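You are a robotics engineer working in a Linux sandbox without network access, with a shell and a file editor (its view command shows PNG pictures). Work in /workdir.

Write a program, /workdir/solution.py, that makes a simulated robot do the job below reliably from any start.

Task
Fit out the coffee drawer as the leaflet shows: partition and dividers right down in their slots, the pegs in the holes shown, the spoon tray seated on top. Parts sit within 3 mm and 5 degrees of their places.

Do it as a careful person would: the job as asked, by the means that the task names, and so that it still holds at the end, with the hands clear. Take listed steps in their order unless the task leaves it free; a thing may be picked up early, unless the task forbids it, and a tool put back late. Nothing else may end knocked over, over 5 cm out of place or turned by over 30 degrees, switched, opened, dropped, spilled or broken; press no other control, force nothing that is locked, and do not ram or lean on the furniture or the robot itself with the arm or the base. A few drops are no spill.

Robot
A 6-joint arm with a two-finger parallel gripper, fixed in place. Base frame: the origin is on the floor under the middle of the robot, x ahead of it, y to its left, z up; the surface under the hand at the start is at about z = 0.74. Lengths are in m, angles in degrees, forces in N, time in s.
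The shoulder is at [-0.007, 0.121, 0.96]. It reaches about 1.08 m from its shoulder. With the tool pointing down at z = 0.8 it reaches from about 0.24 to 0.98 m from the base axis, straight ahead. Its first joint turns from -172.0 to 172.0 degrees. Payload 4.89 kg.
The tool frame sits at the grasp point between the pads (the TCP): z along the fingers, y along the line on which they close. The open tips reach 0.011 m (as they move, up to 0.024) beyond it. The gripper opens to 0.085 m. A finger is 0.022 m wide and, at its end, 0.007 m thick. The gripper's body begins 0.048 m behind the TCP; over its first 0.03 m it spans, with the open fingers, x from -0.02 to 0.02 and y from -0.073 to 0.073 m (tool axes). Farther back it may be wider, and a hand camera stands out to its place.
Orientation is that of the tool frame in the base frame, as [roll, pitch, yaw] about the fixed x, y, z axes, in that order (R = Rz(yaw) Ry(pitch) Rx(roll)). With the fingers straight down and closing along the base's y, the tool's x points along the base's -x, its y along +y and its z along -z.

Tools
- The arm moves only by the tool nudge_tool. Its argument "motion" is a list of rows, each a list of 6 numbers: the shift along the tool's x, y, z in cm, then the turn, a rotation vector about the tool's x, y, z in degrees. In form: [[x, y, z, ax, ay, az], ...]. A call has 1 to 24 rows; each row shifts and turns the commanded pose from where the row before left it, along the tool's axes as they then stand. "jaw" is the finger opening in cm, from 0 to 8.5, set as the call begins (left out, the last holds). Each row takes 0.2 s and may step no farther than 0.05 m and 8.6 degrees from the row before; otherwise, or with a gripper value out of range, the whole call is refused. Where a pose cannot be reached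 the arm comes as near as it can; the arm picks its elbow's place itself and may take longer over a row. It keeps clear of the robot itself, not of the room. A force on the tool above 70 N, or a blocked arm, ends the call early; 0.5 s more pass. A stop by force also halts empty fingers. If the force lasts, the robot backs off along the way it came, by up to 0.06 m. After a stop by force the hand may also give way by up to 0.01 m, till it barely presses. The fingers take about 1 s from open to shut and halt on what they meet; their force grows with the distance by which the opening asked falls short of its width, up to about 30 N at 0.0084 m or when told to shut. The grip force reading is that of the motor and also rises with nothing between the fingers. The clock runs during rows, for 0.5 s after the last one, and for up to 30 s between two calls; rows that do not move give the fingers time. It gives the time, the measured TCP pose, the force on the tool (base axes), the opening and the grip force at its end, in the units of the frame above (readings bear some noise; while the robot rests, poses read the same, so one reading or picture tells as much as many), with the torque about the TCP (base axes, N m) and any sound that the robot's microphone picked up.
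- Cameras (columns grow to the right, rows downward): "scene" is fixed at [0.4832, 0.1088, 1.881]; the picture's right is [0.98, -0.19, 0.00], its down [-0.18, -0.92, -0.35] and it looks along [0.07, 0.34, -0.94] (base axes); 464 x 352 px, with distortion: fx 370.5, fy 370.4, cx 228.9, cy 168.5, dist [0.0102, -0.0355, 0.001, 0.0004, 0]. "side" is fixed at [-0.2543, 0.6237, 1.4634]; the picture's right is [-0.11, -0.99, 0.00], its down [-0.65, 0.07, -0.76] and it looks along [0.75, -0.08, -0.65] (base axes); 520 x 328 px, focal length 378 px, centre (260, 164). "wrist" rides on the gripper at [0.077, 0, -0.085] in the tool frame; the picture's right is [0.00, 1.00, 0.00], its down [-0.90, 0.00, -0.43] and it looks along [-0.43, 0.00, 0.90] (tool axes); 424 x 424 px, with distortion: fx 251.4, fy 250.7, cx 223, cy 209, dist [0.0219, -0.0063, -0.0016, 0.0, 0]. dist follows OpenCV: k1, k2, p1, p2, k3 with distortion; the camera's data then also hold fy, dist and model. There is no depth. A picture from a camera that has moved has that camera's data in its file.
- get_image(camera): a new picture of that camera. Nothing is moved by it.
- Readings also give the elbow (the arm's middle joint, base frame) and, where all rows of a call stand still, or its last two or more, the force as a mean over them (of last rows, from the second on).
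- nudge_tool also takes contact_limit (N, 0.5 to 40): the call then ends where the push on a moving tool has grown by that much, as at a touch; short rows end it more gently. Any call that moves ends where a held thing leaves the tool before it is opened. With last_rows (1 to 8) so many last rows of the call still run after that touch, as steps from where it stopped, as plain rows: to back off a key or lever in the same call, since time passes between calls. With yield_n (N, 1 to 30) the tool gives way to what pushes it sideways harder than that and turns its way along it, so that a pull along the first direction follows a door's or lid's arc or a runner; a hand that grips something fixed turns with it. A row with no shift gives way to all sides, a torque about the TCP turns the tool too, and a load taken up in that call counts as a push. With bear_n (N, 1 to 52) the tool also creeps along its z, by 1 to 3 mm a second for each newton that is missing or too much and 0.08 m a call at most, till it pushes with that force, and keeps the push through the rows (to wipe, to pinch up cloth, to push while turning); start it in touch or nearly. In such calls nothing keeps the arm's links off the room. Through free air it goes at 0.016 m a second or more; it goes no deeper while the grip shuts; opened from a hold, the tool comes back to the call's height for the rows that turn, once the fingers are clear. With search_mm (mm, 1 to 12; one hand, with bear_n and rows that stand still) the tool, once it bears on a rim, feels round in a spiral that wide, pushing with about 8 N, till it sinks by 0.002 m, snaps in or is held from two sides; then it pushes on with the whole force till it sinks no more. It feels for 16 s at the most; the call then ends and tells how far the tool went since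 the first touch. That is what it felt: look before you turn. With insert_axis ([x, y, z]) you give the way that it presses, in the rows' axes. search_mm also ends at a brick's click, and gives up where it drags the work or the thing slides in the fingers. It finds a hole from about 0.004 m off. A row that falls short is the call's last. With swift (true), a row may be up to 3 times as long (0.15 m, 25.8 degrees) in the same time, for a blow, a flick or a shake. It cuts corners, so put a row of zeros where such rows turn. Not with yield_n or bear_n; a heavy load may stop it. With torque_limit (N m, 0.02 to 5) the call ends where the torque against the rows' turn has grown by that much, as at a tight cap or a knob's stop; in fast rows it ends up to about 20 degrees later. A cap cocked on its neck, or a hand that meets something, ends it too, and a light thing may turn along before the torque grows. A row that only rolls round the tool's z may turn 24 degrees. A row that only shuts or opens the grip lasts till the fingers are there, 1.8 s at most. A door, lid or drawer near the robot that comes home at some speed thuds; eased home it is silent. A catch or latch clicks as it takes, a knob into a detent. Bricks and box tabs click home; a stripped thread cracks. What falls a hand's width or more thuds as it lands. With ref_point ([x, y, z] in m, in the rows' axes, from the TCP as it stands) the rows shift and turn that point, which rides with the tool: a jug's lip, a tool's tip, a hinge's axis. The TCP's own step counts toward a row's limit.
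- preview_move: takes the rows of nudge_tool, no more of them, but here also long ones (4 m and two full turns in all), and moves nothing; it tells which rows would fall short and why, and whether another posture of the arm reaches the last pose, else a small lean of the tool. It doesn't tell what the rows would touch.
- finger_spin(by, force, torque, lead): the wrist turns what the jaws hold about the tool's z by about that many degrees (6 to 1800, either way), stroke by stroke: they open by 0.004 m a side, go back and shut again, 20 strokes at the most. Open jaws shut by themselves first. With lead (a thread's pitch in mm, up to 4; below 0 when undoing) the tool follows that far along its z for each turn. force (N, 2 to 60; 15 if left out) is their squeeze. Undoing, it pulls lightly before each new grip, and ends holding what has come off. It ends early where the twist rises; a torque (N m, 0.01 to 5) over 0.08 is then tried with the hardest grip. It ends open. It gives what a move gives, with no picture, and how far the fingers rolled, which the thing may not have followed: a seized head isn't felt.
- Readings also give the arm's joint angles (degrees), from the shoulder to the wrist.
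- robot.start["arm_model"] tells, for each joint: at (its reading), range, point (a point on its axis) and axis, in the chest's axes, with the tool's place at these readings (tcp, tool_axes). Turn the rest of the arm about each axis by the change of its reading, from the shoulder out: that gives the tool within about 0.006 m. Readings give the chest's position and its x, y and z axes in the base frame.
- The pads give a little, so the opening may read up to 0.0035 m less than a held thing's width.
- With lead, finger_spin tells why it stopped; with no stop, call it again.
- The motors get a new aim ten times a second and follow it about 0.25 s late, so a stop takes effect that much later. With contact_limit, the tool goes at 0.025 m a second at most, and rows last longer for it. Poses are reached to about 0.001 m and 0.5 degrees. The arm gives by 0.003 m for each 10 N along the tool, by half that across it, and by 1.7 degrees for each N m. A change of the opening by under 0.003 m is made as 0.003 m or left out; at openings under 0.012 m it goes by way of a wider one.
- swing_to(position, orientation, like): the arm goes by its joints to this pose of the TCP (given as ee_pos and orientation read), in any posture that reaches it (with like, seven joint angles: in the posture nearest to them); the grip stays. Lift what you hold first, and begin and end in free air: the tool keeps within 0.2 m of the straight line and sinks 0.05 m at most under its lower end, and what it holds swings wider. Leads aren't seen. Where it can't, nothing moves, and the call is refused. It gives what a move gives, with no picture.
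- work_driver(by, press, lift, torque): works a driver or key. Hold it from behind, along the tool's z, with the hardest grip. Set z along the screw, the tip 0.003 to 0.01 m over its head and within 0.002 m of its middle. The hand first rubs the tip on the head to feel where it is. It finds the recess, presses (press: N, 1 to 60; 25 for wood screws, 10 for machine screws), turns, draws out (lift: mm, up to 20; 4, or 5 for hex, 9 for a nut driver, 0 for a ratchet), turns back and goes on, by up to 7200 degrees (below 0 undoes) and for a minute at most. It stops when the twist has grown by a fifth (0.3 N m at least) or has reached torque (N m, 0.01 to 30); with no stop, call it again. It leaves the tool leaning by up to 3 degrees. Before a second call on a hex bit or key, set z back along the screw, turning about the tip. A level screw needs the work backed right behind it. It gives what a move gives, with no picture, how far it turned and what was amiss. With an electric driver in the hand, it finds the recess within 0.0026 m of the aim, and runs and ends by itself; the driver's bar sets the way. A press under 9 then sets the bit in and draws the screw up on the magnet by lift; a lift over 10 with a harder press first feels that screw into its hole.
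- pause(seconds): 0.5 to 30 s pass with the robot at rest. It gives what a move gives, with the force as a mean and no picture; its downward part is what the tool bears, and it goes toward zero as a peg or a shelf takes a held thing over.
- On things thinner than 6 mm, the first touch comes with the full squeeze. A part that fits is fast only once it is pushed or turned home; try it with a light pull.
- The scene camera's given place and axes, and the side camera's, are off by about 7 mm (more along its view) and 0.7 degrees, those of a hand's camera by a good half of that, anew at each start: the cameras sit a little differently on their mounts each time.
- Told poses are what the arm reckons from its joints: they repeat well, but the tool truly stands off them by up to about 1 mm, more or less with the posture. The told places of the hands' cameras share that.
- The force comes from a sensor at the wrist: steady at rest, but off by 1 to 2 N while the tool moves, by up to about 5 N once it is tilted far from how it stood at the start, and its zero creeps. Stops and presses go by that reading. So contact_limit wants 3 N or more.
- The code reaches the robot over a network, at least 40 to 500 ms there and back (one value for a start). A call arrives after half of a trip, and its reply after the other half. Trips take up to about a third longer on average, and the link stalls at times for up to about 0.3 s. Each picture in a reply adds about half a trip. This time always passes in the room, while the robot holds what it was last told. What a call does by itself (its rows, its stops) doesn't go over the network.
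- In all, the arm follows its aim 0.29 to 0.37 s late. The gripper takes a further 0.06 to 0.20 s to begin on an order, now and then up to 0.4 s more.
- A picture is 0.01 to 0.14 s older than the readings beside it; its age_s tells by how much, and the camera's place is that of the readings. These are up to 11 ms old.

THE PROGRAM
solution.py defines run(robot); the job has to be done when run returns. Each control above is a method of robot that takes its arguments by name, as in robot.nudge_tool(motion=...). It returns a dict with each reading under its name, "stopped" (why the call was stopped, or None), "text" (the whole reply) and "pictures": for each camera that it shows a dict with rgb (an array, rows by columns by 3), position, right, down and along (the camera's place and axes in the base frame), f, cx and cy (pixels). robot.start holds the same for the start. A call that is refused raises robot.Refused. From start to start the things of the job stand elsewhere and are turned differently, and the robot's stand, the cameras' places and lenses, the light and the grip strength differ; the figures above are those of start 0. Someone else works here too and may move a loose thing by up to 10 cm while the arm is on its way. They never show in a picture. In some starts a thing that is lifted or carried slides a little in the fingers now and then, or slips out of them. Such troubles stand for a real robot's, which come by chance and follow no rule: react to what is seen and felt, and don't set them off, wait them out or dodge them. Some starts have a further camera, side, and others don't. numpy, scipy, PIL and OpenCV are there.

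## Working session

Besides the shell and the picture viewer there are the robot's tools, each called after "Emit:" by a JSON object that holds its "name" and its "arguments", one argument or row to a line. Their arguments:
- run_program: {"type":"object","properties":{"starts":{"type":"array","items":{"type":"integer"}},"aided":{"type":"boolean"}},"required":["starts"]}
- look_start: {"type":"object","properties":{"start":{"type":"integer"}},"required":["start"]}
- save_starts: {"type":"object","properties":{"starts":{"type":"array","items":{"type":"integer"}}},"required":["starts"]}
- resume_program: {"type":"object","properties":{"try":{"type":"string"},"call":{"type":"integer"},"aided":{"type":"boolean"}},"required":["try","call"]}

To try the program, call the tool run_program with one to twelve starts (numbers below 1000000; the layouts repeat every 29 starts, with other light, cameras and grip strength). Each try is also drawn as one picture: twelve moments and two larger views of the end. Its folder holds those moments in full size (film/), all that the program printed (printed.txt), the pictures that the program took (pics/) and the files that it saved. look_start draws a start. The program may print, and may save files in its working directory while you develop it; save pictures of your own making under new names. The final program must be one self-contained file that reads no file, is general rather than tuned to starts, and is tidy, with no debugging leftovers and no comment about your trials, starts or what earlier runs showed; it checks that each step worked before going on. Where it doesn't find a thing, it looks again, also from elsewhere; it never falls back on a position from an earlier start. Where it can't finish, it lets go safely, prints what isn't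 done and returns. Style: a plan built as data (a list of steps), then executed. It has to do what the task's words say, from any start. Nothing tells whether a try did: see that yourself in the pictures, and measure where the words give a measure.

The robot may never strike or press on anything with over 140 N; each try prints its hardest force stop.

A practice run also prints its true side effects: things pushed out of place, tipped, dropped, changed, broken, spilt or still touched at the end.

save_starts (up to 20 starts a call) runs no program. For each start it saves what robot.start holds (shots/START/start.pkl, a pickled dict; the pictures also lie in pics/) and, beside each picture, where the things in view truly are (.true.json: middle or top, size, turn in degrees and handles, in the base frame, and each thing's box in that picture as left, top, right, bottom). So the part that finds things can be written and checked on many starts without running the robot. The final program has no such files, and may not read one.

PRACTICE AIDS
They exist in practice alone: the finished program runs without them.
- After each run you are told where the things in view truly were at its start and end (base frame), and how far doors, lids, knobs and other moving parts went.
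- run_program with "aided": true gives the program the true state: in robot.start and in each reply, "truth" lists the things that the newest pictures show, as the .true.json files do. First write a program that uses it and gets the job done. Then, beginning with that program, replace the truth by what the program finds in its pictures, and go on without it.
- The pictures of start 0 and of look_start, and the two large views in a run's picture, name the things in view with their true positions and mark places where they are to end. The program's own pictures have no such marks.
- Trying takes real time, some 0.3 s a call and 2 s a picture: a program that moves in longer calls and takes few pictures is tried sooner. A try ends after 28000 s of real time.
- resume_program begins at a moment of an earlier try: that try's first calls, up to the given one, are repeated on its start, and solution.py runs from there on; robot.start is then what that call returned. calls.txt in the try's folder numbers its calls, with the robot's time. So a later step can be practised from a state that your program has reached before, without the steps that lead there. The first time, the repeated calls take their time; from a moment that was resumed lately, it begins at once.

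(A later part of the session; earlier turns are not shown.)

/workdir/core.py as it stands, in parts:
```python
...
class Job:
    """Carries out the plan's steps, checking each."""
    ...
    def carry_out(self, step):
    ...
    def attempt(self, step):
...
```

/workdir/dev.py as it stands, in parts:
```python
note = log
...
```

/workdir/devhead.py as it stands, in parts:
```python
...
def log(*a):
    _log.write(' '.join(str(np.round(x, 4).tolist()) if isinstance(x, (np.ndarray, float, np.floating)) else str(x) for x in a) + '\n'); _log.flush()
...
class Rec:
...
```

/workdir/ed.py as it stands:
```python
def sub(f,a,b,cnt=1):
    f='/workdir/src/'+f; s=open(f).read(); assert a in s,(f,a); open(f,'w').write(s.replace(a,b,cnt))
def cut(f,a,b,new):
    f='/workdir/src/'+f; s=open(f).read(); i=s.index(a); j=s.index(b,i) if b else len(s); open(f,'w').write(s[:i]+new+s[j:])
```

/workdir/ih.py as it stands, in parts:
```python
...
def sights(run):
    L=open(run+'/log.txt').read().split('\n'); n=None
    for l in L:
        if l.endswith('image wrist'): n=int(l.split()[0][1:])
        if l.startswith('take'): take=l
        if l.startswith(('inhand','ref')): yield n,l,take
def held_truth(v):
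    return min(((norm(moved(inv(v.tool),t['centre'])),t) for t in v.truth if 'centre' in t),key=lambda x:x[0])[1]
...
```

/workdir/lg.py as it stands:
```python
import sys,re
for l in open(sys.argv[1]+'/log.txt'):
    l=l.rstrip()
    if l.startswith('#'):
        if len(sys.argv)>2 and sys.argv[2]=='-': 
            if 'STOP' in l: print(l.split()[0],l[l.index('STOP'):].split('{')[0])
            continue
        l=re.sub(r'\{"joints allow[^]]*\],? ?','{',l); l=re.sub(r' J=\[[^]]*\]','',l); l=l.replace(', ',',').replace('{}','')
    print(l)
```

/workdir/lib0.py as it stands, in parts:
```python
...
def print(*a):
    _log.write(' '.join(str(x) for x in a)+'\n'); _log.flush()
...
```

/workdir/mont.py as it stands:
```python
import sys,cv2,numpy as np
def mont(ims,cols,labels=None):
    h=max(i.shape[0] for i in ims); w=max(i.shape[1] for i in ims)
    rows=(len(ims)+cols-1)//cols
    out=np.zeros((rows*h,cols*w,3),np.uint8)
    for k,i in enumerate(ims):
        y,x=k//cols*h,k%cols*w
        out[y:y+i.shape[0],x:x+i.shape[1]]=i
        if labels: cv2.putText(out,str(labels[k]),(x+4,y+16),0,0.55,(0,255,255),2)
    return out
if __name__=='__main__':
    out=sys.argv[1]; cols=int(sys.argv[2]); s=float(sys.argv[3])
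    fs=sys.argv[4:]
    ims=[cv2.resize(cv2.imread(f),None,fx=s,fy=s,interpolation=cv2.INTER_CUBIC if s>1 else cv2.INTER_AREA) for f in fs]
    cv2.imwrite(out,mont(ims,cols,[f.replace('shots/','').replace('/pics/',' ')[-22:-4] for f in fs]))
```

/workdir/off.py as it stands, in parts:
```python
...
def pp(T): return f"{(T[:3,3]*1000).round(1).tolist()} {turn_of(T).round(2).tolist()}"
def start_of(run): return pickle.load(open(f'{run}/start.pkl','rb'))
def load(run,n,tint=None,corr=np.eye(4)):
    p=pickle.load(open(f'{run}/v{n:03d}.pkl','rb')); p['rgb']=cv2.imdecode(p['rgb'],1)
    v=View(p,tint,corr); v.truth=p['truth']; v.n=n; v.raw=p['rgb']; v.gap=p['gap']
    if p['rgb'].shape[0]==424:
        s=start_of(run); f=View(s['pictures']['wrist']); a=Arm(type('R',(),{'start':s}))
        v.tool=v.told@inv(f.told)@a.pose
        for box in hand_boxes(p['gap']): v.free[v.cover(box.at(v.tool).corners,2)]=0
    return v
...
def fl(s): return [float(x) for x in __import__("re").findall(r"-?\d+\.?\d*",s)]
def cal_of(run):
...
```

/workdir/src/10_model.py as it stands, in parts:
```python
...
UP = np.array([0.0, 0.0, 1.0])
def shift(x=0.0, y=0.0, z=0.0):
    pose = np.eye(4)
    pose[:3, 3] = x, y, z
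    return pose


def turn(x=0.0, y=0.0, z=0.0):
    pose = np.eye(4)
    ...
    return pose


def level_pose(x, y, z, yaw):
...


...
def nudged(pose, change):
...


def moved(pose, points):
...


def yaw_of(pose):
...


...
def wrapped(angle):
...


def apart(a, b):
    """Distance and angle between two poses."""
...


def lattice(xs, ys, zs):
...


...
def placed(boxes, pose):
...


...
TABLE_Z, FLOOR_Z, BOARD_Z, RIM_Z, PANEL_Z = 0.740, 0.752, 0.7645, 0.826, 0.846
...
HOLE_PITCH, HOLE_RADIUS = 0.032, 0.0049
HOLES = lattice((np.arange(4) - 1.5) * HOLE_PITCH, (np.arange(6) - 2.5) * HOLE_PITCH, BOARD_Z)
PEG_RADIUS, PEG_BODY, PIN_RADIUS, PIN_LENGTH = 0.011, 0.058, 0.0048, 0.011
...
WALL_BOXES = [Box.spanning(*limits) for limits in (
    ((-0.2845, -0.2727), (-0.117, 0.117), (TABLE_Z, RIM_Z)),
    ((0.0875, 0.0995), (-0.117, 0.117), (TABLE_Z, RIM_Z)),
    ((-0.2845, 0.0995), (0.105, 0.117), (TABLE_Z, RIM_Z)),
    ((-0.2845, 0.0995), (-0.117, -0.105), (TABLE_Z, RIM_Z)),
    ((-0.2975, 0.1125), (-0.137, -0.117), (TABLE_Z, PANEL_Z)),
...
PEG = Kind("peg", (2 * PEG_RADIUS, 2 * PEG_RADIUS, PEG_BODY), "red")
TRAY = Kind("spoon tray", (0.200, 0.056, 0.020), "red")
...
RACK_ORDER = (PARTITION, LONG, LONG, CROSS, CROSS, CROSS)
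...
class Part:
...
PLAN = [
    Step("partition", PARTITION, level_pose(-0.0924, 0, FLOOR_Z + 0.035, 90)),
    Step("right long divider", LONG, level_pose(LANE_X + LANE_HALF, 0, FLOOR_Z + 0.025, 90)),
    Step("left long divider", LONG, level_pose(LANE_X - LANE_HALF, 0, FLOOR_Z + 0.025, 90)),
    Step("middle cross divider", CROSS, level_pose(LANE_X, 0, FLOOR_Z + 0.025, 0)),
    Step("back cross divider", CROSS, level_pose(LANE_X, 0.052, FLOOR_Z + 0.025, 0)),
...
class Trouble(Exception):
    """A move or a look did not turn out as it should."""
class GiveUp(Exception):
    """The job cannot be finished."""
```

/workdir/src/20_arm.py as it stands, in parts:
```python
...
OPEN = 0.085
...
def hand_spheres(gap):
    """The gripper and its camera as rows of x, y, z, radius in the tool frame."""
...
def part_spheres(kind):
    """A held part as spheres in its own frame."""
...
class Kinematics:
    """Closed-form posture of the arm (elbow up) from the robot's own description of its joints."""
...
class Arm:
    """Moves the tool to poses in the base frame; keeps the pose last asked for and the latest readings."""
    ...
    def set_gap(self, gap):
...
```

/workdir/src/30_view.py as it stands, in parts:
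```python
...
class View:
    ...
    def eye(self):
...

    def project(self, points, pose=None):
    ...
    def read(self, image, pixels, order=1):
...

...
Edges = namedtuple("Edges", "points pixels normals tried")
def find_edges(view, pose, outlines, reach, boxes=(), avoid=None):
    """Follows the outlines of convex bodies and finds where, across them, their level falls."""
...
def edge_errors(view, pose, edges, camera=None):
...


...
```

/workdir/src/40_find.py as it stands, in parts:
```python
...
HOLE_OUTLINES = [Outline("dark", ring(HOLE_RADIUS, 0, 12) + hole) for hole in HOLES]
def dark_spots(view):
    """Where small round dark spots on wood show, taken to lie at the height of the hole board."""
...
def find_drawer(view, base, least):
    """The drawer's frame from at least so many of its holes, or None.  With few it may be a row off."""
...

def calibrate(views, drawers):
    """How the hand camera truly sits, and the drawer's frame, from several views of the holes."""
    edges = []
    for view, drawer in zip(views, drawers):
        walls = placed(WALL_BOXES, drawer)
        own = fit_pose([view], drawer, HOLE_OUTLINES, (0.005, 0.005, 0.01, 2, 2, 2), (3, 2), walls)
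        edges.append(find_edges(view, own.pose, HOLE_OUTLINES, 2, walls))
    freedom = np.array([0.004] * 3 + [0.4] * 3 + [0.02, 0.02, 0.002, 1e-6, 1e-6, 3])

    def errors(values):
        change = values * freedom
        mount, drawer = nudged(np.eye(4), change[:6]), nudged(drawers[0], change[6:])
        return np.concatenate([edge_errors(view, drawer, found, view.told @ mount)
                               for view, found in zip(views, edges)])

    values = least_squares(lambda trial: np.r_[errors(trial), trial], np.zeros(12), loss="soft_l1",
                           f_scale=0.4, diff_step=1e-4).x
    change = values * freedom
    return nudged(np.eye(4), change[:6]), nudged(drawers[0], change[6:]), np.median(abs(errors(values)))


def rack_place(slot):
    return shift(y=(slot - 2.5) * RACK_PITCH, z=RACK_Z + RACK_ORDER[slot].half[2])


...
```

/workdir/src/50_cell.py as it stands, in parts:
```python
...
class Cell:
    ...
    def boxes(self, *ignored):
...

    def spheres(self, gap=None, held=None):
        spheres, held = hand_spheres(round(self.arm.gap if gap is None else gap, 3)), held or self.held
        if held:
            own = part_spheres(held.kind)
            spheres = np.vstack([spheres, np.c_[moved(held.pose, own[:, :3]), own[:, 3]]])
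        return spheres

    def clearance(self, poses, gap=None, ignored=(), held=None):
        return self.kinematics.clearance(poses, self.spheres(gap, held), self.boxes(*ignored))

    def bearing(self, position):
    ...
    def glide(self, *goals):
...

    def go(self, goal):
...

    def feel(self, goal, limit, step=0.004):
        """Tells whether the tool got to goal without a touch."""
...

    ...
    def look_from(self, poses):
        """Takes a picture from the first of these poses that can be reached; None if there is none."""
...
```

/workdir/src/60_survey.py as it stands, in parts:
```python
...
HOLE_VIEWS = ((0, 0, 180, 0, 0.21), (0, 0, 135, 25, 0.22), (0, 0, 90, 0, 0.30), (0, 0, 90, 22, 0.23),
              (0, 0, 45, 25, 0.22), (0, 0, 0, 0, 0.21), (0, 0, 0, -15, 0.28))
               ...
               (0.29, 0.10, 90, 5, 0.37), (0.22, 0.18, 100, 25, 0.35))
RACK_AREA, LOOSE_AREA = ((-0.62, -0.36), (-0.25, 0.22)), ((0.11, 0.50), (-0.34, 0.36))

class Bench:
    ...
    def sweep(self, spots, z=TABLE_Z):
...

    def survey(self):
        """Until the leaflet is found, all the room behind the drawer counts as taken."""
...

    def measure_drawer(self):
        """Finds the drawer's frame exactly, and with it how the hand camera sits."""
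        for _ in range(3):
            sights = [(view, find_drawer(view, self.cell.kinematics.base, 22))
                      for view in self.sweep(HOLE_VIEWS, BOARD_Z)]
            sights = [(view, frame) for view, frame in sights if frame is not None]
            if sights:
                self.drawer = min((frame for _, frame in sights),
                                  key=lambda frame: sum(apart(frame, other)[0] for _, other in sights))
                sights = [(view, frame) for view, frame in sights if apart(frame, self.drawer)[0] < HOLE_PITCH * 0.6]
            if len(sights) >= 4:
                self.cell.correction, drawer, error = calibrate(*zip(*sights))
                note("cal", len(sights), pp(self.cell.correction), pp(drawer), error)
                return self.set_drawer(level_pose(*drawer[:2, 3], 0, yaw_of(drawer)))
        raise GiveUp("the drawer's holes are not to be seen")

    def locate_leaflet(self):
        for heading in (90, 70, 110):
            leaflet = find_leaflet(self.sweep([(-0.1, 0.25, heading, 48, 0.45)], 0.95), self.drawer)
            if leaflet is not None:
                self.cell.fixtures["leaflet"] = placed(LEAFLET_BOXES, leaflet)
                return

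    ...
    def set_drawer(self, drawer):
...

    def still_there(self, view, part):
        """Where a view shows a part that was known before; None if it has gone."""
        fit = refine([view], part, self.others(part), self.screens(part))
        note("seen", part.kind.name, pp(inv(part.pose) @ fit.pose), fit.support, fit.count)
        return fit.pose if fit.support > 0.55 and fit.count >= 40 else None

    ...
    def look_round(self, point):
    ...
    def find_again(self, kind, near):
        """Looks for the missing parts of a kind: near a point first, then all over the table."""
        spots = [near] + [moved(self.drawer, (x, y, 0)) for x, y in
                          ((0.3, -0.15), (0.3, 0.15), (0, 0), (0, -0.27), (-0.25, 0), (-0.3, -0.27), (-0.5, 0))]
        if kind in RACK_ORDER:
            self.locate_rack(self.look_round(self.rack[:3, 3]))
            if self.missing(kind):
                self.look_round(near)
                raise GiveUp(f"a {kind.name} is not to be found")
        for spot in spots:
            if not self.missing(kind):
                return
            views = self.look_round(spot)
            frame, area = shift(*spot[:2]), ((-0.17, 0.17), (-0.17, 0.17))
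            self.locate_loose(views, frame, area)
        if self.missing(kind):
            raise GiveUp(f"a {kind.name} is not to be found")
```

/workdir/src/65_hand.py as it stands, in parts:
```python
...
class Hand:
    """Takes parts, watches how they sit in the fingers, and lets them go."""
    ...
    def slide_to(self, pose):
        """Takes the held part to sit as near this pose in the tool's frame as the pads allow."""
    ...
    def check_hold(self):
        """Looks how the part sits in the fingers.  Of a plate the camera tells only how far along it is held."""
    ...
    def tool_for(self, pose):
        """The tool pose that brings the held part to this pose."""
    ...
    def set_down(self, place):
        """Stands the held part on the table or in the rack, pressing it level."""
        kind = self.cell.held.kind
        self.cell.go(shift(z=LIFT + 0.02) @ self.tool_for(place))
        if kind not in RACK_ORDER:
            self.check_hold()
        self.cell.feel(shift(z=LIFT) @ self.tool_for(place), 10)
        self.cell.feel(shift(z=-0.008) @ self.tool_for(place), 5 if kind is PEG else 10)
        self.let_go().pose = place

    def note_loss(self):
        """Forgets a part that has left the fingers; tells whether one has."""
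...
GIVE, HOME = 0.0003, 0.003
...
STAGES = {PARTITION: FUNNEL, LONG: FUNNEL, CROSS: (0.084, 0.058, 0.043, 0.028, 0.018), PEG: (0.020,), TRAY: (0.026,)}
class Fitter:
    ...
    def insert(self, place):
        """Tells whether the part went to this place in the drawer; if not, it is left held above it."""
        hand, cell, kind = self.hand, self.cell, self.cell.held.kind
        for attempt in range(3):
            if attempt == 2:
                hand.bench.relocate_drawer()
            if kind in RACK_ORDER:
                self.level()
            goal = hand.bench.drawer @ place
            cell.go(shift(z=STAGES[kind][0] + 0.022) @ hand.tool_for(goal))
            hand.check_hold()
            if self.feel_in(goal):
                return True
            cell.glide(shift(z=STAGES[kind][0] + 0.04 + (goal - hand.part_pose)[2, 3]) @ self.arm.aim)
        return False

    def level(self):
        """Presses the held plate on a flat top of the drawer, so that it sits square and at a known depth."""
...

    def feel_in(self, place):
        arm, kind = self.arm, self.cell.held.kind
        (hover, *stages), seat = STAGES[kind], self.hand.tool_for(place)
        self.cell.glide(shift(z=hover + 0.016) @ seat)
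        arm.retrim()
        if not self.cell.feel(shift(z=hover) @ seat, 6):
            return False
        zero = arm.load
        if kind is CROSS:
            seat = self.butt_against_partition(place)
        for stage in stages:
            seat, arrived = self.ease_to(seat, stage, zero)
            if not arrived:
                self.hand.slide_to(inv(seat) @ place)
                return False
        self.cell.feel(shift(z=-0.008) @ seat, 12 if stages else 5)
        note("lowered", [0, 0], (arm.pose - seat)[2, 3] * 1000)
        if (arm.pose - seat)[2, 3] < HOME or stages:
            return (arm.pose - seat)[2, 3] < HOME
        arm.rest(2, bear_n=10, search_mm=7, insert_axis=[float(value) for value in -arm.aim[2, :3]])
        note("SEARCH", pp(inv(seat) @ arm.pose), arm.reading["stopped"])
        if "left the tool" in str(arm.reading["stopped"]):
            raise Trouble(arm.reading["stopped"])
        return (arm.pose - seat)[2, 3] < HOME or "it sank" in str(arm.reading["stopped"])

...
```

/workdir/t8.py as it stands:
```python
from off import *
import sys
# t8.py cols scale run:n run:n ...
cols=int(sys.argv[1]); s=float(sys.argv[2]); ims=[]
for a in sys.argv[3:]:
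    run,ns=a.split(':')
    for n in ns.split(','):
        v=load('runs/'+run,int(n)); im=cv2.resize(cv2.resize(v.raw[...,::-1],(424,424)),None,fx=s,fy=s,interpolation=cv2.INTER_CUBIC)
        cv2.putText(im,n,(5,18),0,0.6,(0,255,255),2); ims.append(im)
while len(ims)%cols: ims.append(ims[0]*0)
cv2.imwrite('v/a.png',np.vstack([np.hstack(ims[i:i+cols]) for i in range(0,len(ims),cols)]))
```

View /workdir/v/a.png

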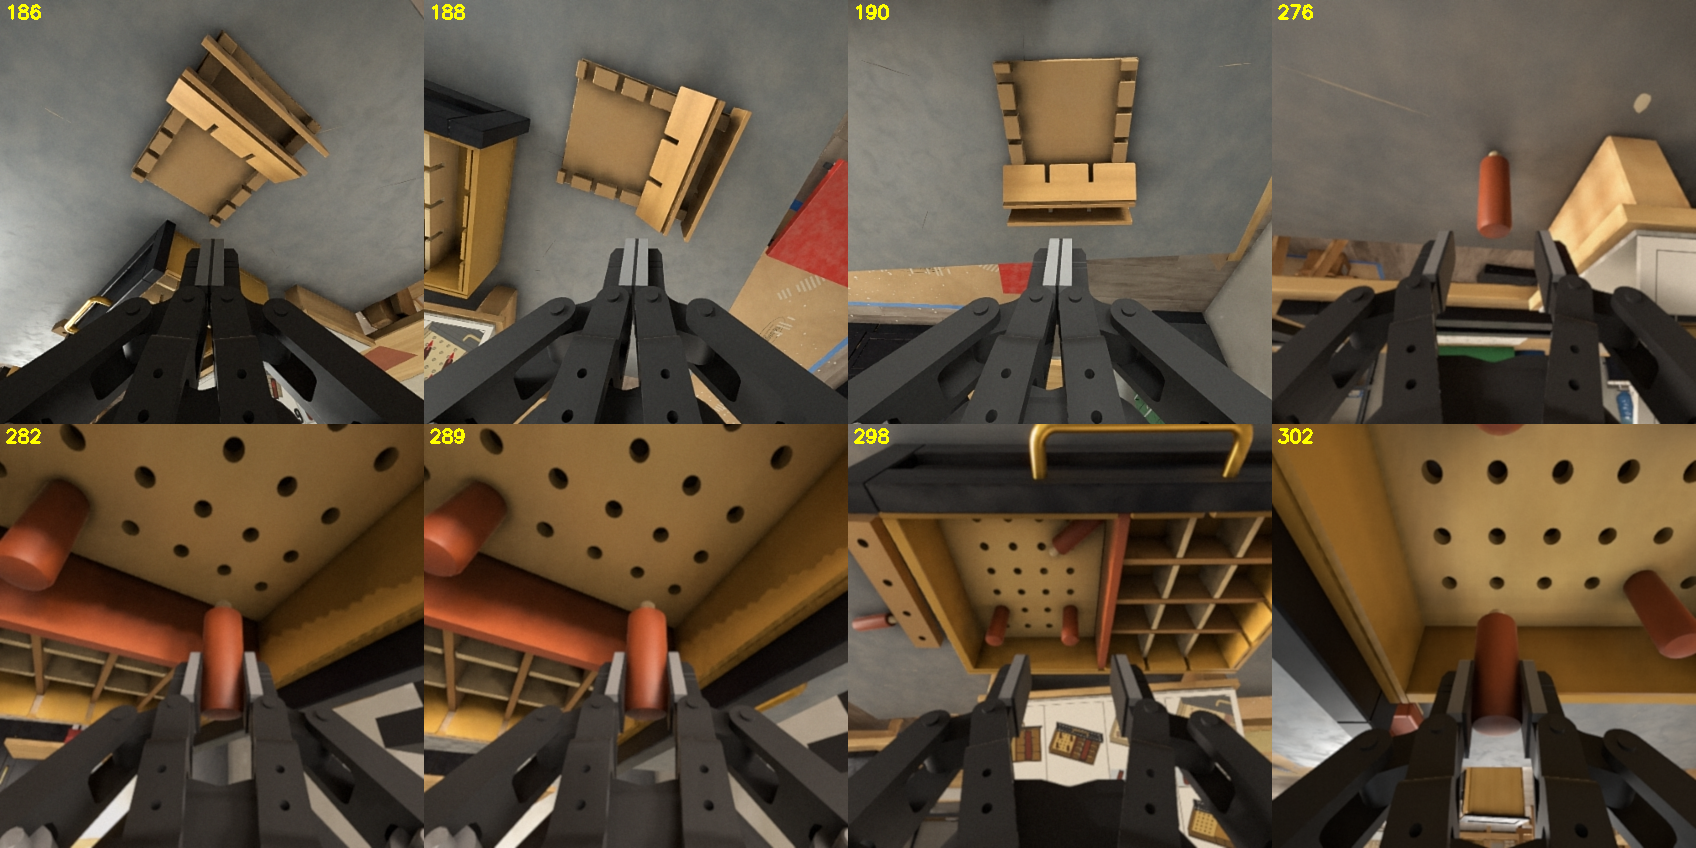

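```bash
cd /workdir; cp -r src src_v3; cat ed.py
python3 - <<'E'
from ed import *
cut('40_find.py','def calibrate(','def rack_place(','''def hole_spots(view, drawer):
    """The dark spots that lie near holes, each as two crossed edges."""
    spots = dark_spots(view)
    gaps = norm(spots[:, None] - moved(drawer, HOLES), axis=2)
    near = gaps.min(1) < HOLE_PITCH / 3
    return Edges(HOLES[gaps.argmin(1)[near]].repeat(2, 0), view.project(spots[near]).repeat(2, 0),
                 np.tile(np.eye(2), (near.sum(), 1)), 0)


def calibrate(views, start):
    """How the hand camera truly sits, the drawer's frame and the misfit left, from several views of the holes."""
    freedom = np.array([0.004] * 3 + [0.4] * 3 + [0.02, 0.02, 0.002, 1e-6, 1e-6, 3])

    def posed(values):
        return nudged(np.eye(4), (values * freedom)[:6]), nudged(start, (values * freedom)[6:])

    def errors(values):
        mount, drawer = posed(values)
        return np.concatenate([edge_errors(view, drawer, found, view.told @ mount)
                               for view, found in zip(views, edges)])

    values, edges = np.zeros(12), [hole_spots(view, start) for view in views]
    for reach in (3, 2, 2):
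        values = least_squares(lambda trial: np.r_[errors(trial), trial], values, loss="soft_l1",
                               f_scale=0.4, diff_step=1e-4).x
        mount, drawer = posed(values)
        for view in views:
            view.pose = view.told @ mount
        edges = [find_edges(view, drawer, HOLE_OUTLINES, reach, placed(WALL_BOXES, drawer)) for view in views]
    return mount, drawer, np.median(abs(errors(values)))


''')
cut('60_survey.py','    def measure_drawer(','    def locate_leaflet(','''    def measure_drawer(self):
        """Finds the drawer's frame exactly, and with it how the hand camera sits."""
        for _ in range(3):
            views = self.sweep(HOLE_VIEWS, BOARD_Z)
            frames = [find_drawer(view, self.cell.kinematics.base, 22) for view in views]
            frames = [frame for frame in frames if frame is not None]
            if not frames:
                continue
            self.drawer = min(frames, key=lambda frame: sum(apart(frame, other)[0] for other in frames))
            mount, drawer, misfit = calibrate(views, self.drawer)
            note("cal", len(frames), pp(mount), pp(drawer), misfit)
            if len(frames) > 1 and len(views) > 4 and misfit < 0.45:
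                self.cell.correction = mount
                return self.set_drawer(level_pose(*drawer[:2, 3], 0, yaw_of(drawer)))
        raise GiveUp("the drawer's holes are not to be seen")

''')
E
python3 build.py; cat > t7.py <<'E'
from off import *
import sys
for run in sys.argv[1:]:
    s=start_of(run); K=Kinematics(s)
    L=open(run+'/log.txt').read().split('\ncal')[0].split('\n')
    ns=[int(l.split()[0][1:]) for l in L if l.endswith('image wrist')][-7:]
    vs=[load(run,n) for n in ns]
    fr=[f for f in (find_drawer(v,K.base,22) for v in vs) if f is not None]
    d=min(fr,key=lambda f:sum(apart(f,o)[0] for o in fr))
    t=time.time(); m,D,e=calibrate(vs,d)
    tr=[x for x in s['truth'] if x['name']=='coffee drawer'][0]
    err=moved(inv(D),tr['centre'])[:2]-(-0.0927,-0.027)
    c0,D0=cal_of(run); e0=moved(inv(D0),tr['centre'])[:2]-(-0.0927,-0.027)
    print(run[5:],len(fr),pp(m),round(e,2),(err*1000).round(1),round(wrapped(tr['yaw']-yaw_of(D)),2),'| old',(e0*1000).round(1),(c0[:3,3]*1000).round(1),round(time.time()-t,1))
E
python3 t7.py runs/022* runs/019_start[0-5]
```

```text
def sub(f,a,b,cnt=1):
    f='/workdir/src/'+f; s=open(f).read(); assert a in s,(f,a); open(f,'w').write(s.replace(a,b,cnt))
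def cut(f,a,b,new):
    f='/workdir/src/'+f; s=open(f).read(); i=s.index(a); j=s.index(b,i) if b else len(s); open(f,'w').write(s[:i]+new+s[j:])
022_start10 7 [-0.6, 2.4, 8.9] [0.23, -0.09, -0.12] 0.15 [ 0.2 -0.6] 0.36 | old [ 0.2 -0.6] [-0.6  2.3  8.9] 0.5
022_start12 7 [5.1, -1.4, -5.2] [-0.16, -0.17, -0.42] 0.22 [ 0.5 -1.3] -0.24 | old [ 0.5 -1.3] [ 5.1 -1.4 -5.2] 0.5
022_start13 6 [4.9, -1.8, -1.1] [-0.32, -0.22, 0.01] 0.18 [-0.2 -0.8] -0.04 | old [-0.3 -0.8] [ 4.9 -1.9 -1. ] 0.5
022_start14 7 [-1.0, -6.2, 2.1] [0.25, 0.12, 0.41] 0.16 [ 0.2 -1. ] -0.43 | old [ 0.2 -1. ] [-1.  -6.2  2.1] 0.5
022_start15 4 [0.5, -2.3, 15.2] [0.38, -0.06, 0.11] 0.34 [-0.2 -0.1] 0.19 | old [-3.8  9. ] [-0.4 -0.6 13.7] 0.5
022_start16 7 [0.7, 3.1, -9.2] [-0.21, -0.22, -0.05] 0.18 [ 1.2 -1.3] 0.1 | old [ 1.1 -1.3] [ 0.7  3.1 -9.2] 0.5
022_start17 7 [1.2, 3.2, 0.6] [0.12, -0.24, -0.19] 0.21 [ 0.2 -1. ] -0.03 | old [ 0.2 -1. ] [1.2 3.2 0.6] 0.5
022_start18 7 [0.5, 0.2, -1.3] [-0.3, 0.04, 0.16] 0.18 [ 0.7 -0.9] 0.3 | old [ 0.7 -0.9] [ 0.5  0.2 -1.3] 0.5
022_start19 7 [1.8, -1.4, 8.0] [-0.31, 0.07, -0.02] 0.22 [ 0.5 -1.1] -0.03 | old [ 0.6 -1.1] [ 1.8 -1.4  8. ] 0.5
022_start20 7 [0.6, 1.1, -4.3] [0.3, 0.29, 0.25] 0.26 [ 1.5 -1.7] 0.58 | old [ 1.5 -1.6] [ 0.6  1.1 -4.3] 0.5
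022_start21 7 [3.0, -2.0, 10.8] [-0.58, -0.33, 0.15] 0.16 [ 0.8 -0.3] 0.25 | old [ 0.8 -0.3] [ 3.  -2.  10.8] 0.5
019_start0 7 [-2.1, 2.2, -5.0] [-0.53, 0.02, -0.11] 0.29 [-0.   0.4] -0.22 | old [-0.1  0.4] [-2.   2.2 -5. ] 0.5
019_start2 7 [0.8, 2.2, 7.8] [0.28, -0.28, 0.14] 0.19 [ 2.2 -1.4] -0.1 | old [ 2.3 -1.4] [0.8 2.2 7.8] 0.5
019_start4 7 [0.3, -3.1, 3.4] [0.24, -0.28, -0.09] 0.26 [ 0.1 -0.7] 0.35 | old [ 0.1 -0.8] [ 0.3 -3.1  3.4] 0.5
019_start5 7 [-1.5, 0.6, 2.5] [0.06, 0.12, 0.04] 0.17 [ 1.3 -0.9] 0.1 | old [ 1.3 -0.9] [-1.5  0.6  2.5] 0.6
```

```bash
cd /workdir; sed -i 's/misfit < 0.45/misfit < 0.6/' src/60_survey.py; cat ih.py; python3 - <<'E'
from off import *
run='runs/022_start10'
c,D=cal_of(run)
for n in (302,310,312,314,317,350,393):
    try: v=load(run,n)
    except Exception as e: print(n,'none'); continue
    for t in v.truth:
        if 'peg' in t['name'] and 'block' not in t['name']:
            p=moved(inv(D),t['centre'])
            if p[0]>0.02 and p[1]<0: print(n,(p*1000).round(1),{k:t[k] for k in t if k in('tilt','yaw')})
print(v.truth[0])
E
python3 lg.py runs/022_start10 | sed -n '/^#294/,/^#316/p' | cut -c1-190
```

```text
import sys
from off import *
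def sights(run):
    L=open(run+'/log.txt').read().split('\n'); n=None
    for l in L:
        if l.endswith('image wrist'): n=int(l.split()[0][1:])
        if l.startswith('take'): take=l
        if l.startswith(('inhand','ref')): yield n,l,take
def held_truth(v):
    return min(((norm(moved(inv(v.tool),t['centre'])),t) for t in v.truth if 'centre' in t),key=lambda x:x[0])[1]
if __name__=='__main__':
  for run in sys.argv[1:]:
    for n,l,take in sights(run):
        v=load(run,n); t=held_truth(v)
        ext=t['foot_top_z'][1]-t['foot_top_z'][0]
        print(run[5:],n,t['name'][:8],(moved(inv(v.tool),t['centre'])*1000).round(1),t.get('tilt'),round(ext*1000),'toolpitch',round(np.degrees(np.arcsin(v.tool[2,0])),1),l.replace(', ',','))
302 [ 46.1 -47.6 831. ] {'yaw': -38.0, 'tilt': 0}
310 none
312 none
314 none
317 none
350 none
393 [ 47.1 -50.6 847. ] {'yaw': 56.0, 'tilt': 10}
{'name': 'coffee drawer', 'centre': [0.584, 0.493, 0.793], 'size': [0.41, 0.289, 0.106], 'yaw': -37.0, 'tilt': 0, 'foot_top_z': [0.74, 0.846], 'handles': [[0.501, 0.384, 0.831]]}
#294 image wrist
track [0.1, -0.0, 0.0] [0.0, 0.0, -0.03] 0.9157 988
verify front left peg [-0.4, 0.3, -1.5] [0.57, 0.77, 0.0] 0.7005 152
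take peg [-3.8, 0.0, 22.8] [0.0, 160.0, 0.0] 0.044 5.7517
#295 nudge rows=1 {'jaw': 4.4} t=662.3 p=[0.5776,0.469,0.9681] o=[-180.0,22.1,147.4] F=[-0.1,0.3,-2.1] M=[-0.05,-0.13,0.0] gap=0.0445 g=0.0  {'mean force': [-0.28,0.17,-1.86],"joints allow a
#296 nudge rows=16  t=666.6 p=[0.9055,0.4383,0.8474] o=[180.0,20.2,-157.4] F=[-0.8,-0.1,0.6] M=[0.05,-0.08,0.0] gap=0.0445 g=0.0  
#297 image wrist
seen peg [-0.1, 0.0, 0.0] [0.0, 0.0, 0.0] 0.9448 137
#298 nudge rows=13 {'contact_limit': 6} t=670.5 p=[0.9165,0.4427,0.8032] o=[180.0,20.2,-157.4] F=[-0.6,0.0,0.4] M=[0.04,-0.06,0.02] gap=0.0445 g=0.0  {'mean force': [-0.41,0.16,0.35],"joints
#299 nudge rows=1 {'jaw': 0.0} t=672.3 p=[0.9167,0.4427,0.8033] o=[-179.9,19.8,-157.4] F=[-0.4,0.5,0.3] M=[-0.02,-0.05,-0.01] gap=0.022 g=32.7  {'mean force': [-0.34,0.32,0.23],"joints allow
#300 nudge rows=3  t=673.8 p=[0.9165,0.4424,0.8331] o=[-179.9,19.8,-157.4] F=[-0.3,0.0,0.0] M=[0.04,-0.03,0.0] gap=0.022 g=32.2  
#301 nudge rows=21  t=679.1 p=[0.681,0.3933,0.8592] o=[-179.8,19.8,142.6] F=[-0.2,0.0,-1.5] M=[-0.01,-0.09,0.01] gap=0.022 g=33.2  
#302 image wrist
inhand [-2.8, 0.6, 1.7] [0.01, -6.36, -0.14] 0.98 98
SLID
#303 nudge rows=3  t=681.0 p=[0.6849,0.39,0.8519] o=[-180.0,13.4,142.6] F=[0.1,0.0,-1.1] M=[0.0,-0.02,0.02] gap=0.022 g=33.1  
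#304 nudge rows=8 {'contact_limit': 6} t=683.5 p=[0.6849,0.3901,0.8348] o=[-180.0,13.4,142.6] F=[-0.2,0.2,-0.6] M=[-0.02,-0.04,0.01] gap=0.022 g=32.8  {'mean force': [-0.07,0.13,-0.84],"join
#305 nudge rows=10 {'contact_limit': 5} t=685.2 p=[0.685,0.3901,0.8268] o=[-180.0,13.4,142.6] F=[0.0,-0.2,-0.8] M=[0.02,-0.09,0.03] gap=0.022 g=33.4 STOP stopped in row 5: the force on the t
lowered [0, 0] 11.766
#306 nudge rows=2 {'bear_n': 10,'search_mm': 7,'insert_axis': [0.23242462936778593,-6.0781129437795356e-18,0.9726144105776181]} t=703.5 p=[0.6884,0.3878,0.8187] o=[179.8,13.7,142.7] F=[0.1,-
SEARCH [-5.2, 0.1, -2.5] [-0.22, -0.26, -0.07] stopped in row 2: it sank and bears again, or is held from two sides; the commanded pose is now the measured one
#307 nudge rows=1 {'jaw': 4.4} t=705.0 p=[0.6884,0.3878,0.8187] o=[179.8,13.7,142.7] F=[0.2,-0.2,-1.0] M=[0.02,-0.01,0.0] gap=0.0439 g=0.0  {'mean force': [0.12,-0.02,-0.84],"joints allow a 
#308 nudge rows=3  t=706.5 p=[0.6821,0.3927,0.8652] o=[179.8,13.7,142.7] F=[0.0,-0.1,-1.4] M=[0.01,-0.06,0.0] gap=0.0445 g=0.0  
#309 nudge rows=24  t=712.2 p=[0.705,0.3723,0.9493] o=[177.7,21.2,-75.2] F=[0.0,-0.8,1.9] M=[0.02,0.01,-0.03] gap=0.0445 g=0.0  
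#310 nudge rows=10  t=715.1 p=[0.7098,0.3679,0.9678] o=[-179.8,21.8,-42.4] F=[0.1,-1.5,1.9] M=[0.14,-0.04,-0.09] gap=0.0445 g=0.1  
#311 image wrist
#312 nudge rows=17  t=719.8 p=[0.6621,0.3635,0.9685] o=[-179.9,22.1,-127.4] F=[-0.4,-0.6,1.1] M=[0.09,0.01,0.01] gap=0.0445 g=0.1  
#313 image wrist
#314 nudge rows=17  t=724.5 p=[0.6544,0.4105,0.9684] o=[179.9,22.0,147.5] F=[-0.3,0.0,-1.7] M=[-0.02,-0.12,0.01] gap=0.0445 g=0.2  
#315 image wrist
track [0.1, 0.4, 0.0] [0.0, 0.0, -0.01] 0.9225 940
verify front right peg [5.6, 0.4, 1.1] [0.91, 0.33, 0.0] 0.3745 91
NOT SEATED
#316 nudge rows=24  t=731.0 p=[0.7006,0.374,0.9681] o=[179.9,22.3,-68.8] F=[-0.2,-1.2,2.4] M=[0.06,-0.04,-0.03] gap=0.0445 g=0.0  
```

```bash
cd /workdir; cat > t9.py <<'E'
import sys
from off import *
from ih import sights,held_truth
for run in sys.argv[1:]:
    prev=None
    for n,l,take in sights(run):
        if not take.startswith('take peg ['): continue
        g=fl(take); tool=shift(*np.array(g[:3])/1000)@turn(*g[3:6])
        v=load(run,n); t=held_truth(v)
        nom=v.tool@inv(tool)
        d=moved(inv(nom),t['centre'])*1000+np.array([0,0,5.5])
        nt=np.degrees(np.arccos(nom[2,2]))
        e=fl(l)
        flag='*' if np.hypot(e[0],e[2])>3 or abs(e[4])>4 else ' '
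        if flag=='*' or norm(d[[0,2]])>2.5 or abs(t['tilt']-nt)>2.5:
            print(run[5:],n,'tilt',round(180-abs(g[4])),'true dx,dz',d[[0,2]].round(1),'tilt',t['tilt'],'nom',round(nt),'| est',e[0],e[2],e[4],e[6],int(e[7]),flag)
E
python3 t9.py runs/022* runs/019* 2>&1 | cut -c1-150; grep -c "^take peg" runs/022*/log.txt runs/019*/log.txt | awk -F: '{s+=$2} END{print s}'
```

```text
022_start10 302 tilt 20 true dx,dz [-2.7  0.2] tilt 0 nom 0 | est -2.8 1.7 -6.36 0.98 98 *
022_start10 393 tilt 0 true dx,dz [-2.3 17.2] tilt 10 nom 0 | est -2.4 15.3 3.65 0.9455 52 *
022_start14 265 tilt 20 true dx,dz [-1.   0.9] tilt 1 nom 0 | est 0.4 -0.9 -5.87 0.913 84 *
022_start14 286 tilt 20 true dx,dz [-0.5  1. ] tilt 1 nom 0 | est -0.7 -0.5 -6.94 0.8537 70 *
022_start16 261 tilt 0 true dx,dz [ 0.  -3.3] tilt 0 nom 0 | est 0.7 -2.4 -0.96 0.9483 55  
022_start16 282 tilt 30 true dx,dz [-2.2  0.2] tilt 0 nom 0 | est 2.7 -5.8 -7.37 0.7647 13 *
022_start16 289 tilt 30 true dx,dz [-2.2  1.1] tilt 6 nom 7 | est 3.8 -1.7 -1.99 0.8235 28 *
022_start17 288 tilt 70 true dx,dz [ 0.7 -1.1] tilt 90 nom 90 | est -3.4 -5.1 -2.34 0.871 54 *
022_start17 303 tilt 50 true dx,dz [1.  1.4] tilt 1 nom 1 | est -0.6 -3.0 -0.58 0.8148 44 *
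022_start18 289 tilt 20 true dx,dz [ 0.6 -6.3] tilt 1 nom 0 | est -0.4 -4.8 -0.97 1.0 78 *
022_start19 303 tilt 40 true dx,dz [-0.  1.] tilt 1 nom 0 | est -0.7 -6.5 -0.97 0.9434 50 *
019_start0 296 tilt 40 true dx,dz [ 2.8 -1. ] tilt 0 nom 0 | est 0.4 -2.2 0.24 0.875 35  
019_start11 229 tilt 0 true dx,dz [-1.5 -2.8] tilt 0 nom 0 | est 0.4 -2.0 -2.43 0.8714 61  
019_start11 269 tilt 30 true dx,dz [-4.3 -0.6] tilt 0 nom 0 | est -0.7 0.6 0.08 0.8333 90  
019_start2 279 tilt 0 true dx,dz [2.5 0.9] tilt 1 nom 0 | est 1.3 -0.2 -1.27 0.7581 47  
019_start6 387 tilt 0 true dx,dz [-4.  -3.5] tilt 1 nom 2 | est -0.2 0.7 -1.8 0.8 68  
019_start8 209 tilt 0 true dx,dz [-4.6 -0.9] tilt 1 nom 0 | est 1.6 1.0 0.36 0.7342 58  
019_start8 227 tilt 0 true dx,dz [-2.5  1.2] tilt 1 nom 1 | est 0.0 2.5 -1.0 0.7324 52  
019_start8 245 tilt 0 true dx,dz [-3.2  0.2] tilt 1 nom 0 | est 1.7 -0.4 -1.33 0.7042 50  
78
```

```bash
cd /workdir; grep -h "^rack " runs/022*/log.txt runs/019*/log.txt | awk '{print $2,$3,$7}' | tr -d '[],' | uniq | awk '{printf "(%d %d %d) ",$1,$2,$3}'; echo; python3 - <<'E'
from ed import *
sub('50_cell.py','''    def spheres(self, gap=None, held=None):
        spheres, held = hand_spheres(round(self.arm.gap if gap is None else gap, 3)), held or self.held
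        if held:
            own = part_spheres(held.kind)
            spheres = np.vstack([spheres, np.c_[moved(held.pose, own[:, :3]), own[:, 3]]])
        return spheres

    def clearance(self, poses, gap=None, ignored=(), held=None):
        return self.kinematics.clearance(poses, self.spheres(gap, held), self.boxes(*ignored))
''','''    def spheres(self, gap=None):
        """The hand with what it holds, or the bare hand at a given opening."""
        spheres = hand_spheres(round(self.arm.gap if gap is None else gap, 3))
        if self.held and gap is None:
            own = part_spheres(self.held.kind)
            spheres = np.vstack([spheres, np.c_[moved(self.held.pose, own[:, :3]), own[:, 3]]])
        return spheres

    def clearance(self, poses, gap=None, ignored=()):
        return self.kinematics.clearance(poses, self.spheres(gap), self.boxes(*ignored))
''')
sub('65_hand.py','''            if kind in RACK_ORDER:
                self.level()
            goal = hand.bench.drawer @ place
            cell.go(shift(z=STAGES[kind][0] + 0.022) @ hand.tool_for(goal))
            hand.check_hold()
''','''            goal = hand.bench.drawer @ place
            if kind is PEG:
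                self.sound(goal)
            else:
                if kind in RACK_ORDER:
                    self.level()
                cell.go(shift(z=STAGES[kind][0] + 0.022) @ hand.tool_for(goal))
                hand.check_hold()
''')
sub('65_hand.py','''    def feel_in(self, place):''','''    def sound(self, place):
        """Touches the board beside the hole with the held peg, to learn how far it stands out of the fingers."""
        hand, cell = self.hand, self.cell
        asides = lattice((-0.5, 0.5), (-0.5, 0.5), 0) @ hand.bench.drawer[:3, :3].T * HOLE_PITCH
        rests = np.array([shift(*aside + PIN_LENGTH * UP) @ place for aside in asides])
        rest = rests[cell.clearance(hand.tool_for(rests), self.arm.gap).argmax()]
        cell.go(shift(z=0.030) @ hand.tool_for(rest))
        if cell.feel(shift(z=-0.012) @ hand.tool_for(rest), 4):
            raise Trouble("the peg met nothing")
        note("sound", (hand.part_pose - rest)[2, 3] * 1000)
        hand.slide_to(inv(self.arm.pose) @ shift(z=(rest - hand.part_pose)[2, 3]) @ hand.part_pose)
        cell.glide(shift(z=0.025) @ self.arm.aim)

    def feel_in(self, place):''')
sub('65_hand.py','''        return (arm.pose - seat)[2, 3] < HOME or "it sank" in str(arm.reading["stopped"])''','''        return (arm.pose - seat)[2, 3] < HOME or (kind is TRAY and "it sank" in str(arm.reading["stopped"]))''')
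sub('65_hand.py','''        if kind not in RACK_ORDER:
            self.check_hold()
''','''        if kind is TRAY:
            self.check_hold()
''')
sub('60_survey.py','''RACK_AREA, LOOSE''','''WAY_VIEWS = ((-0.25, -0.06, 165, 15, 0.40), (-0.20, -0.06, 90, -8, 0.42), (-0.30, -0.08, 90, 25, 0.42))
RACK_AREA, LOOSE''')
sub('60_survey.py','''    def still_there(''','''    def photograph_way(self):
        """Pictures of where a plate will be carried, from which to tell where it has fallen if it does."""
        x, y, _ = moved(inv(self.drawer), self.rack[:3, 3])
        self.cell.arm.set_gap(OPEN)
        self.earlier = self.sweep([*WAY_VIEWS, (x + 0.04, 0.7 * y, 90, -8, 0.42), (x + 0.02, 0.7 * y, 20, 15, 0.40)])

    def still_there(''')
E
cat > x_drop.py <<'E'


# practice drops: the fingers are opened on purpose at a random moment of a carry
import random as _random
_follow = Arm.follow
_drop = {"rows": None}
def _dropping(self, poses, **options):
    n = _drop["rows"]
    if n is None or options.get("contact_limit") or "jaw" in options or "bear_n" in options:
        return _follow(self, poses, **options)
    if len(poses) <= n:
        _drop["rows"] -= len(poses)
        return _follow(self, poses, **options)
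    _drop["rows"] = None
    poses = list(poses)
    if n: _follow(self, poses[:n])
    gap = self.gap
    _follow(self, (poses[n:] + poses[-1:] * 3)[:3], jaw=min(8.5, round(gap * 100 + 1.2, 2)))
    self.set_gap(0)
    self.reading["stopped"] = "practice drop: the held thing left the tool"
    log("DROP")
    return False
Arm.follow = _dropping
_lift = Hand.lift_clear
def _lifted(self):
    _lift(self)
    if _drop.get("armed"):
        _drop["armed"] = False
        _drop["rows"] = _random.randint(2, 30)
Hand.lift_clear = _lifted
E
cat > x1.py <<'E'
def run(robot):
    try:
        robot = Rec(robot); job = Job(robot); bench, cell = job.bench, job.cell
        _random.seed(str(robot.start["ee_pos"]) + str(robot.start["pictures"]["scene"]["position"]))
        bench.survey()
        first = _random.choice([0, 0, 1, 1, 2, 3, 3, 4])
        for k, step in enumerate(PLAN):
            if k < first or first + 3 <= k < 6 and first == 0 and False:
                job.carry_out(step); continue
            if first + 3 <= k < 6 or k == 9: continue
            try:
                if k < 6:
                    bench.photograph_way(); log("REFS", step.label)
                _drop["armed"] = True
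                job.attempt(step)
            except (Trouble, GiveUp) as t:
                log("TROUBLE", t)
                if not job.hand.note_loss():
                    if cell.held: break
                    continue
                cell.arm.set_gap(OPEN)
                _pickle.dump(dict(parts=[(p.kind.name, p.pose) for p in cell.parts], fixtures={n: [(b.pose, b.half) for b in bs] for n, bs in cell.fixtures.items()},
                                  drawer=bench.drawer, rack=bench.rack, origin=job.hand.origin, kind=step.kind.name, last=job.hand.last_seen, tint=cell.tint, corr=cell.correction), open(f"drop{k}.pkl", "wb"))
                log("AFTER", k)
                if k < 6:
                    for view in bench.earlier: cell.look_from([view.tool])
                log("CLOSE", k)
                bench.look_round(job.hand.last_seen)
                log("END", k)
                cell.parts.append(Part(step.kind, shift(5, 5, 0)))
                bench.fitted[step.label] = cell.parts[-1]
            _drop["rows"] = None
    except Exception:
        log(_tb.format_exc()); print(_tb.format_exc())
E
python3 build.py devhead.py x_drop.py x1.py
```

```text
(-458 -109 94) (-452 -148 92) (-455 -148 92) (-464 -121 84) (-443 44 72) (-476 -43 80) (-479 -43 80) (-443 -49 108) (-470 -55 58) (-449 23 98) (-443 -130 102) (-458 -154 74) (-467 -76 118) (-488 -34 78) (-461 -61 98) (-434 -31 98) (-434 -31 98) (-458 101 62) (-452 -76 80) (-455 -70 77) (-446 -7 70) (-449 -25 82) (-443 29 66) (-452 23 106) 
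```

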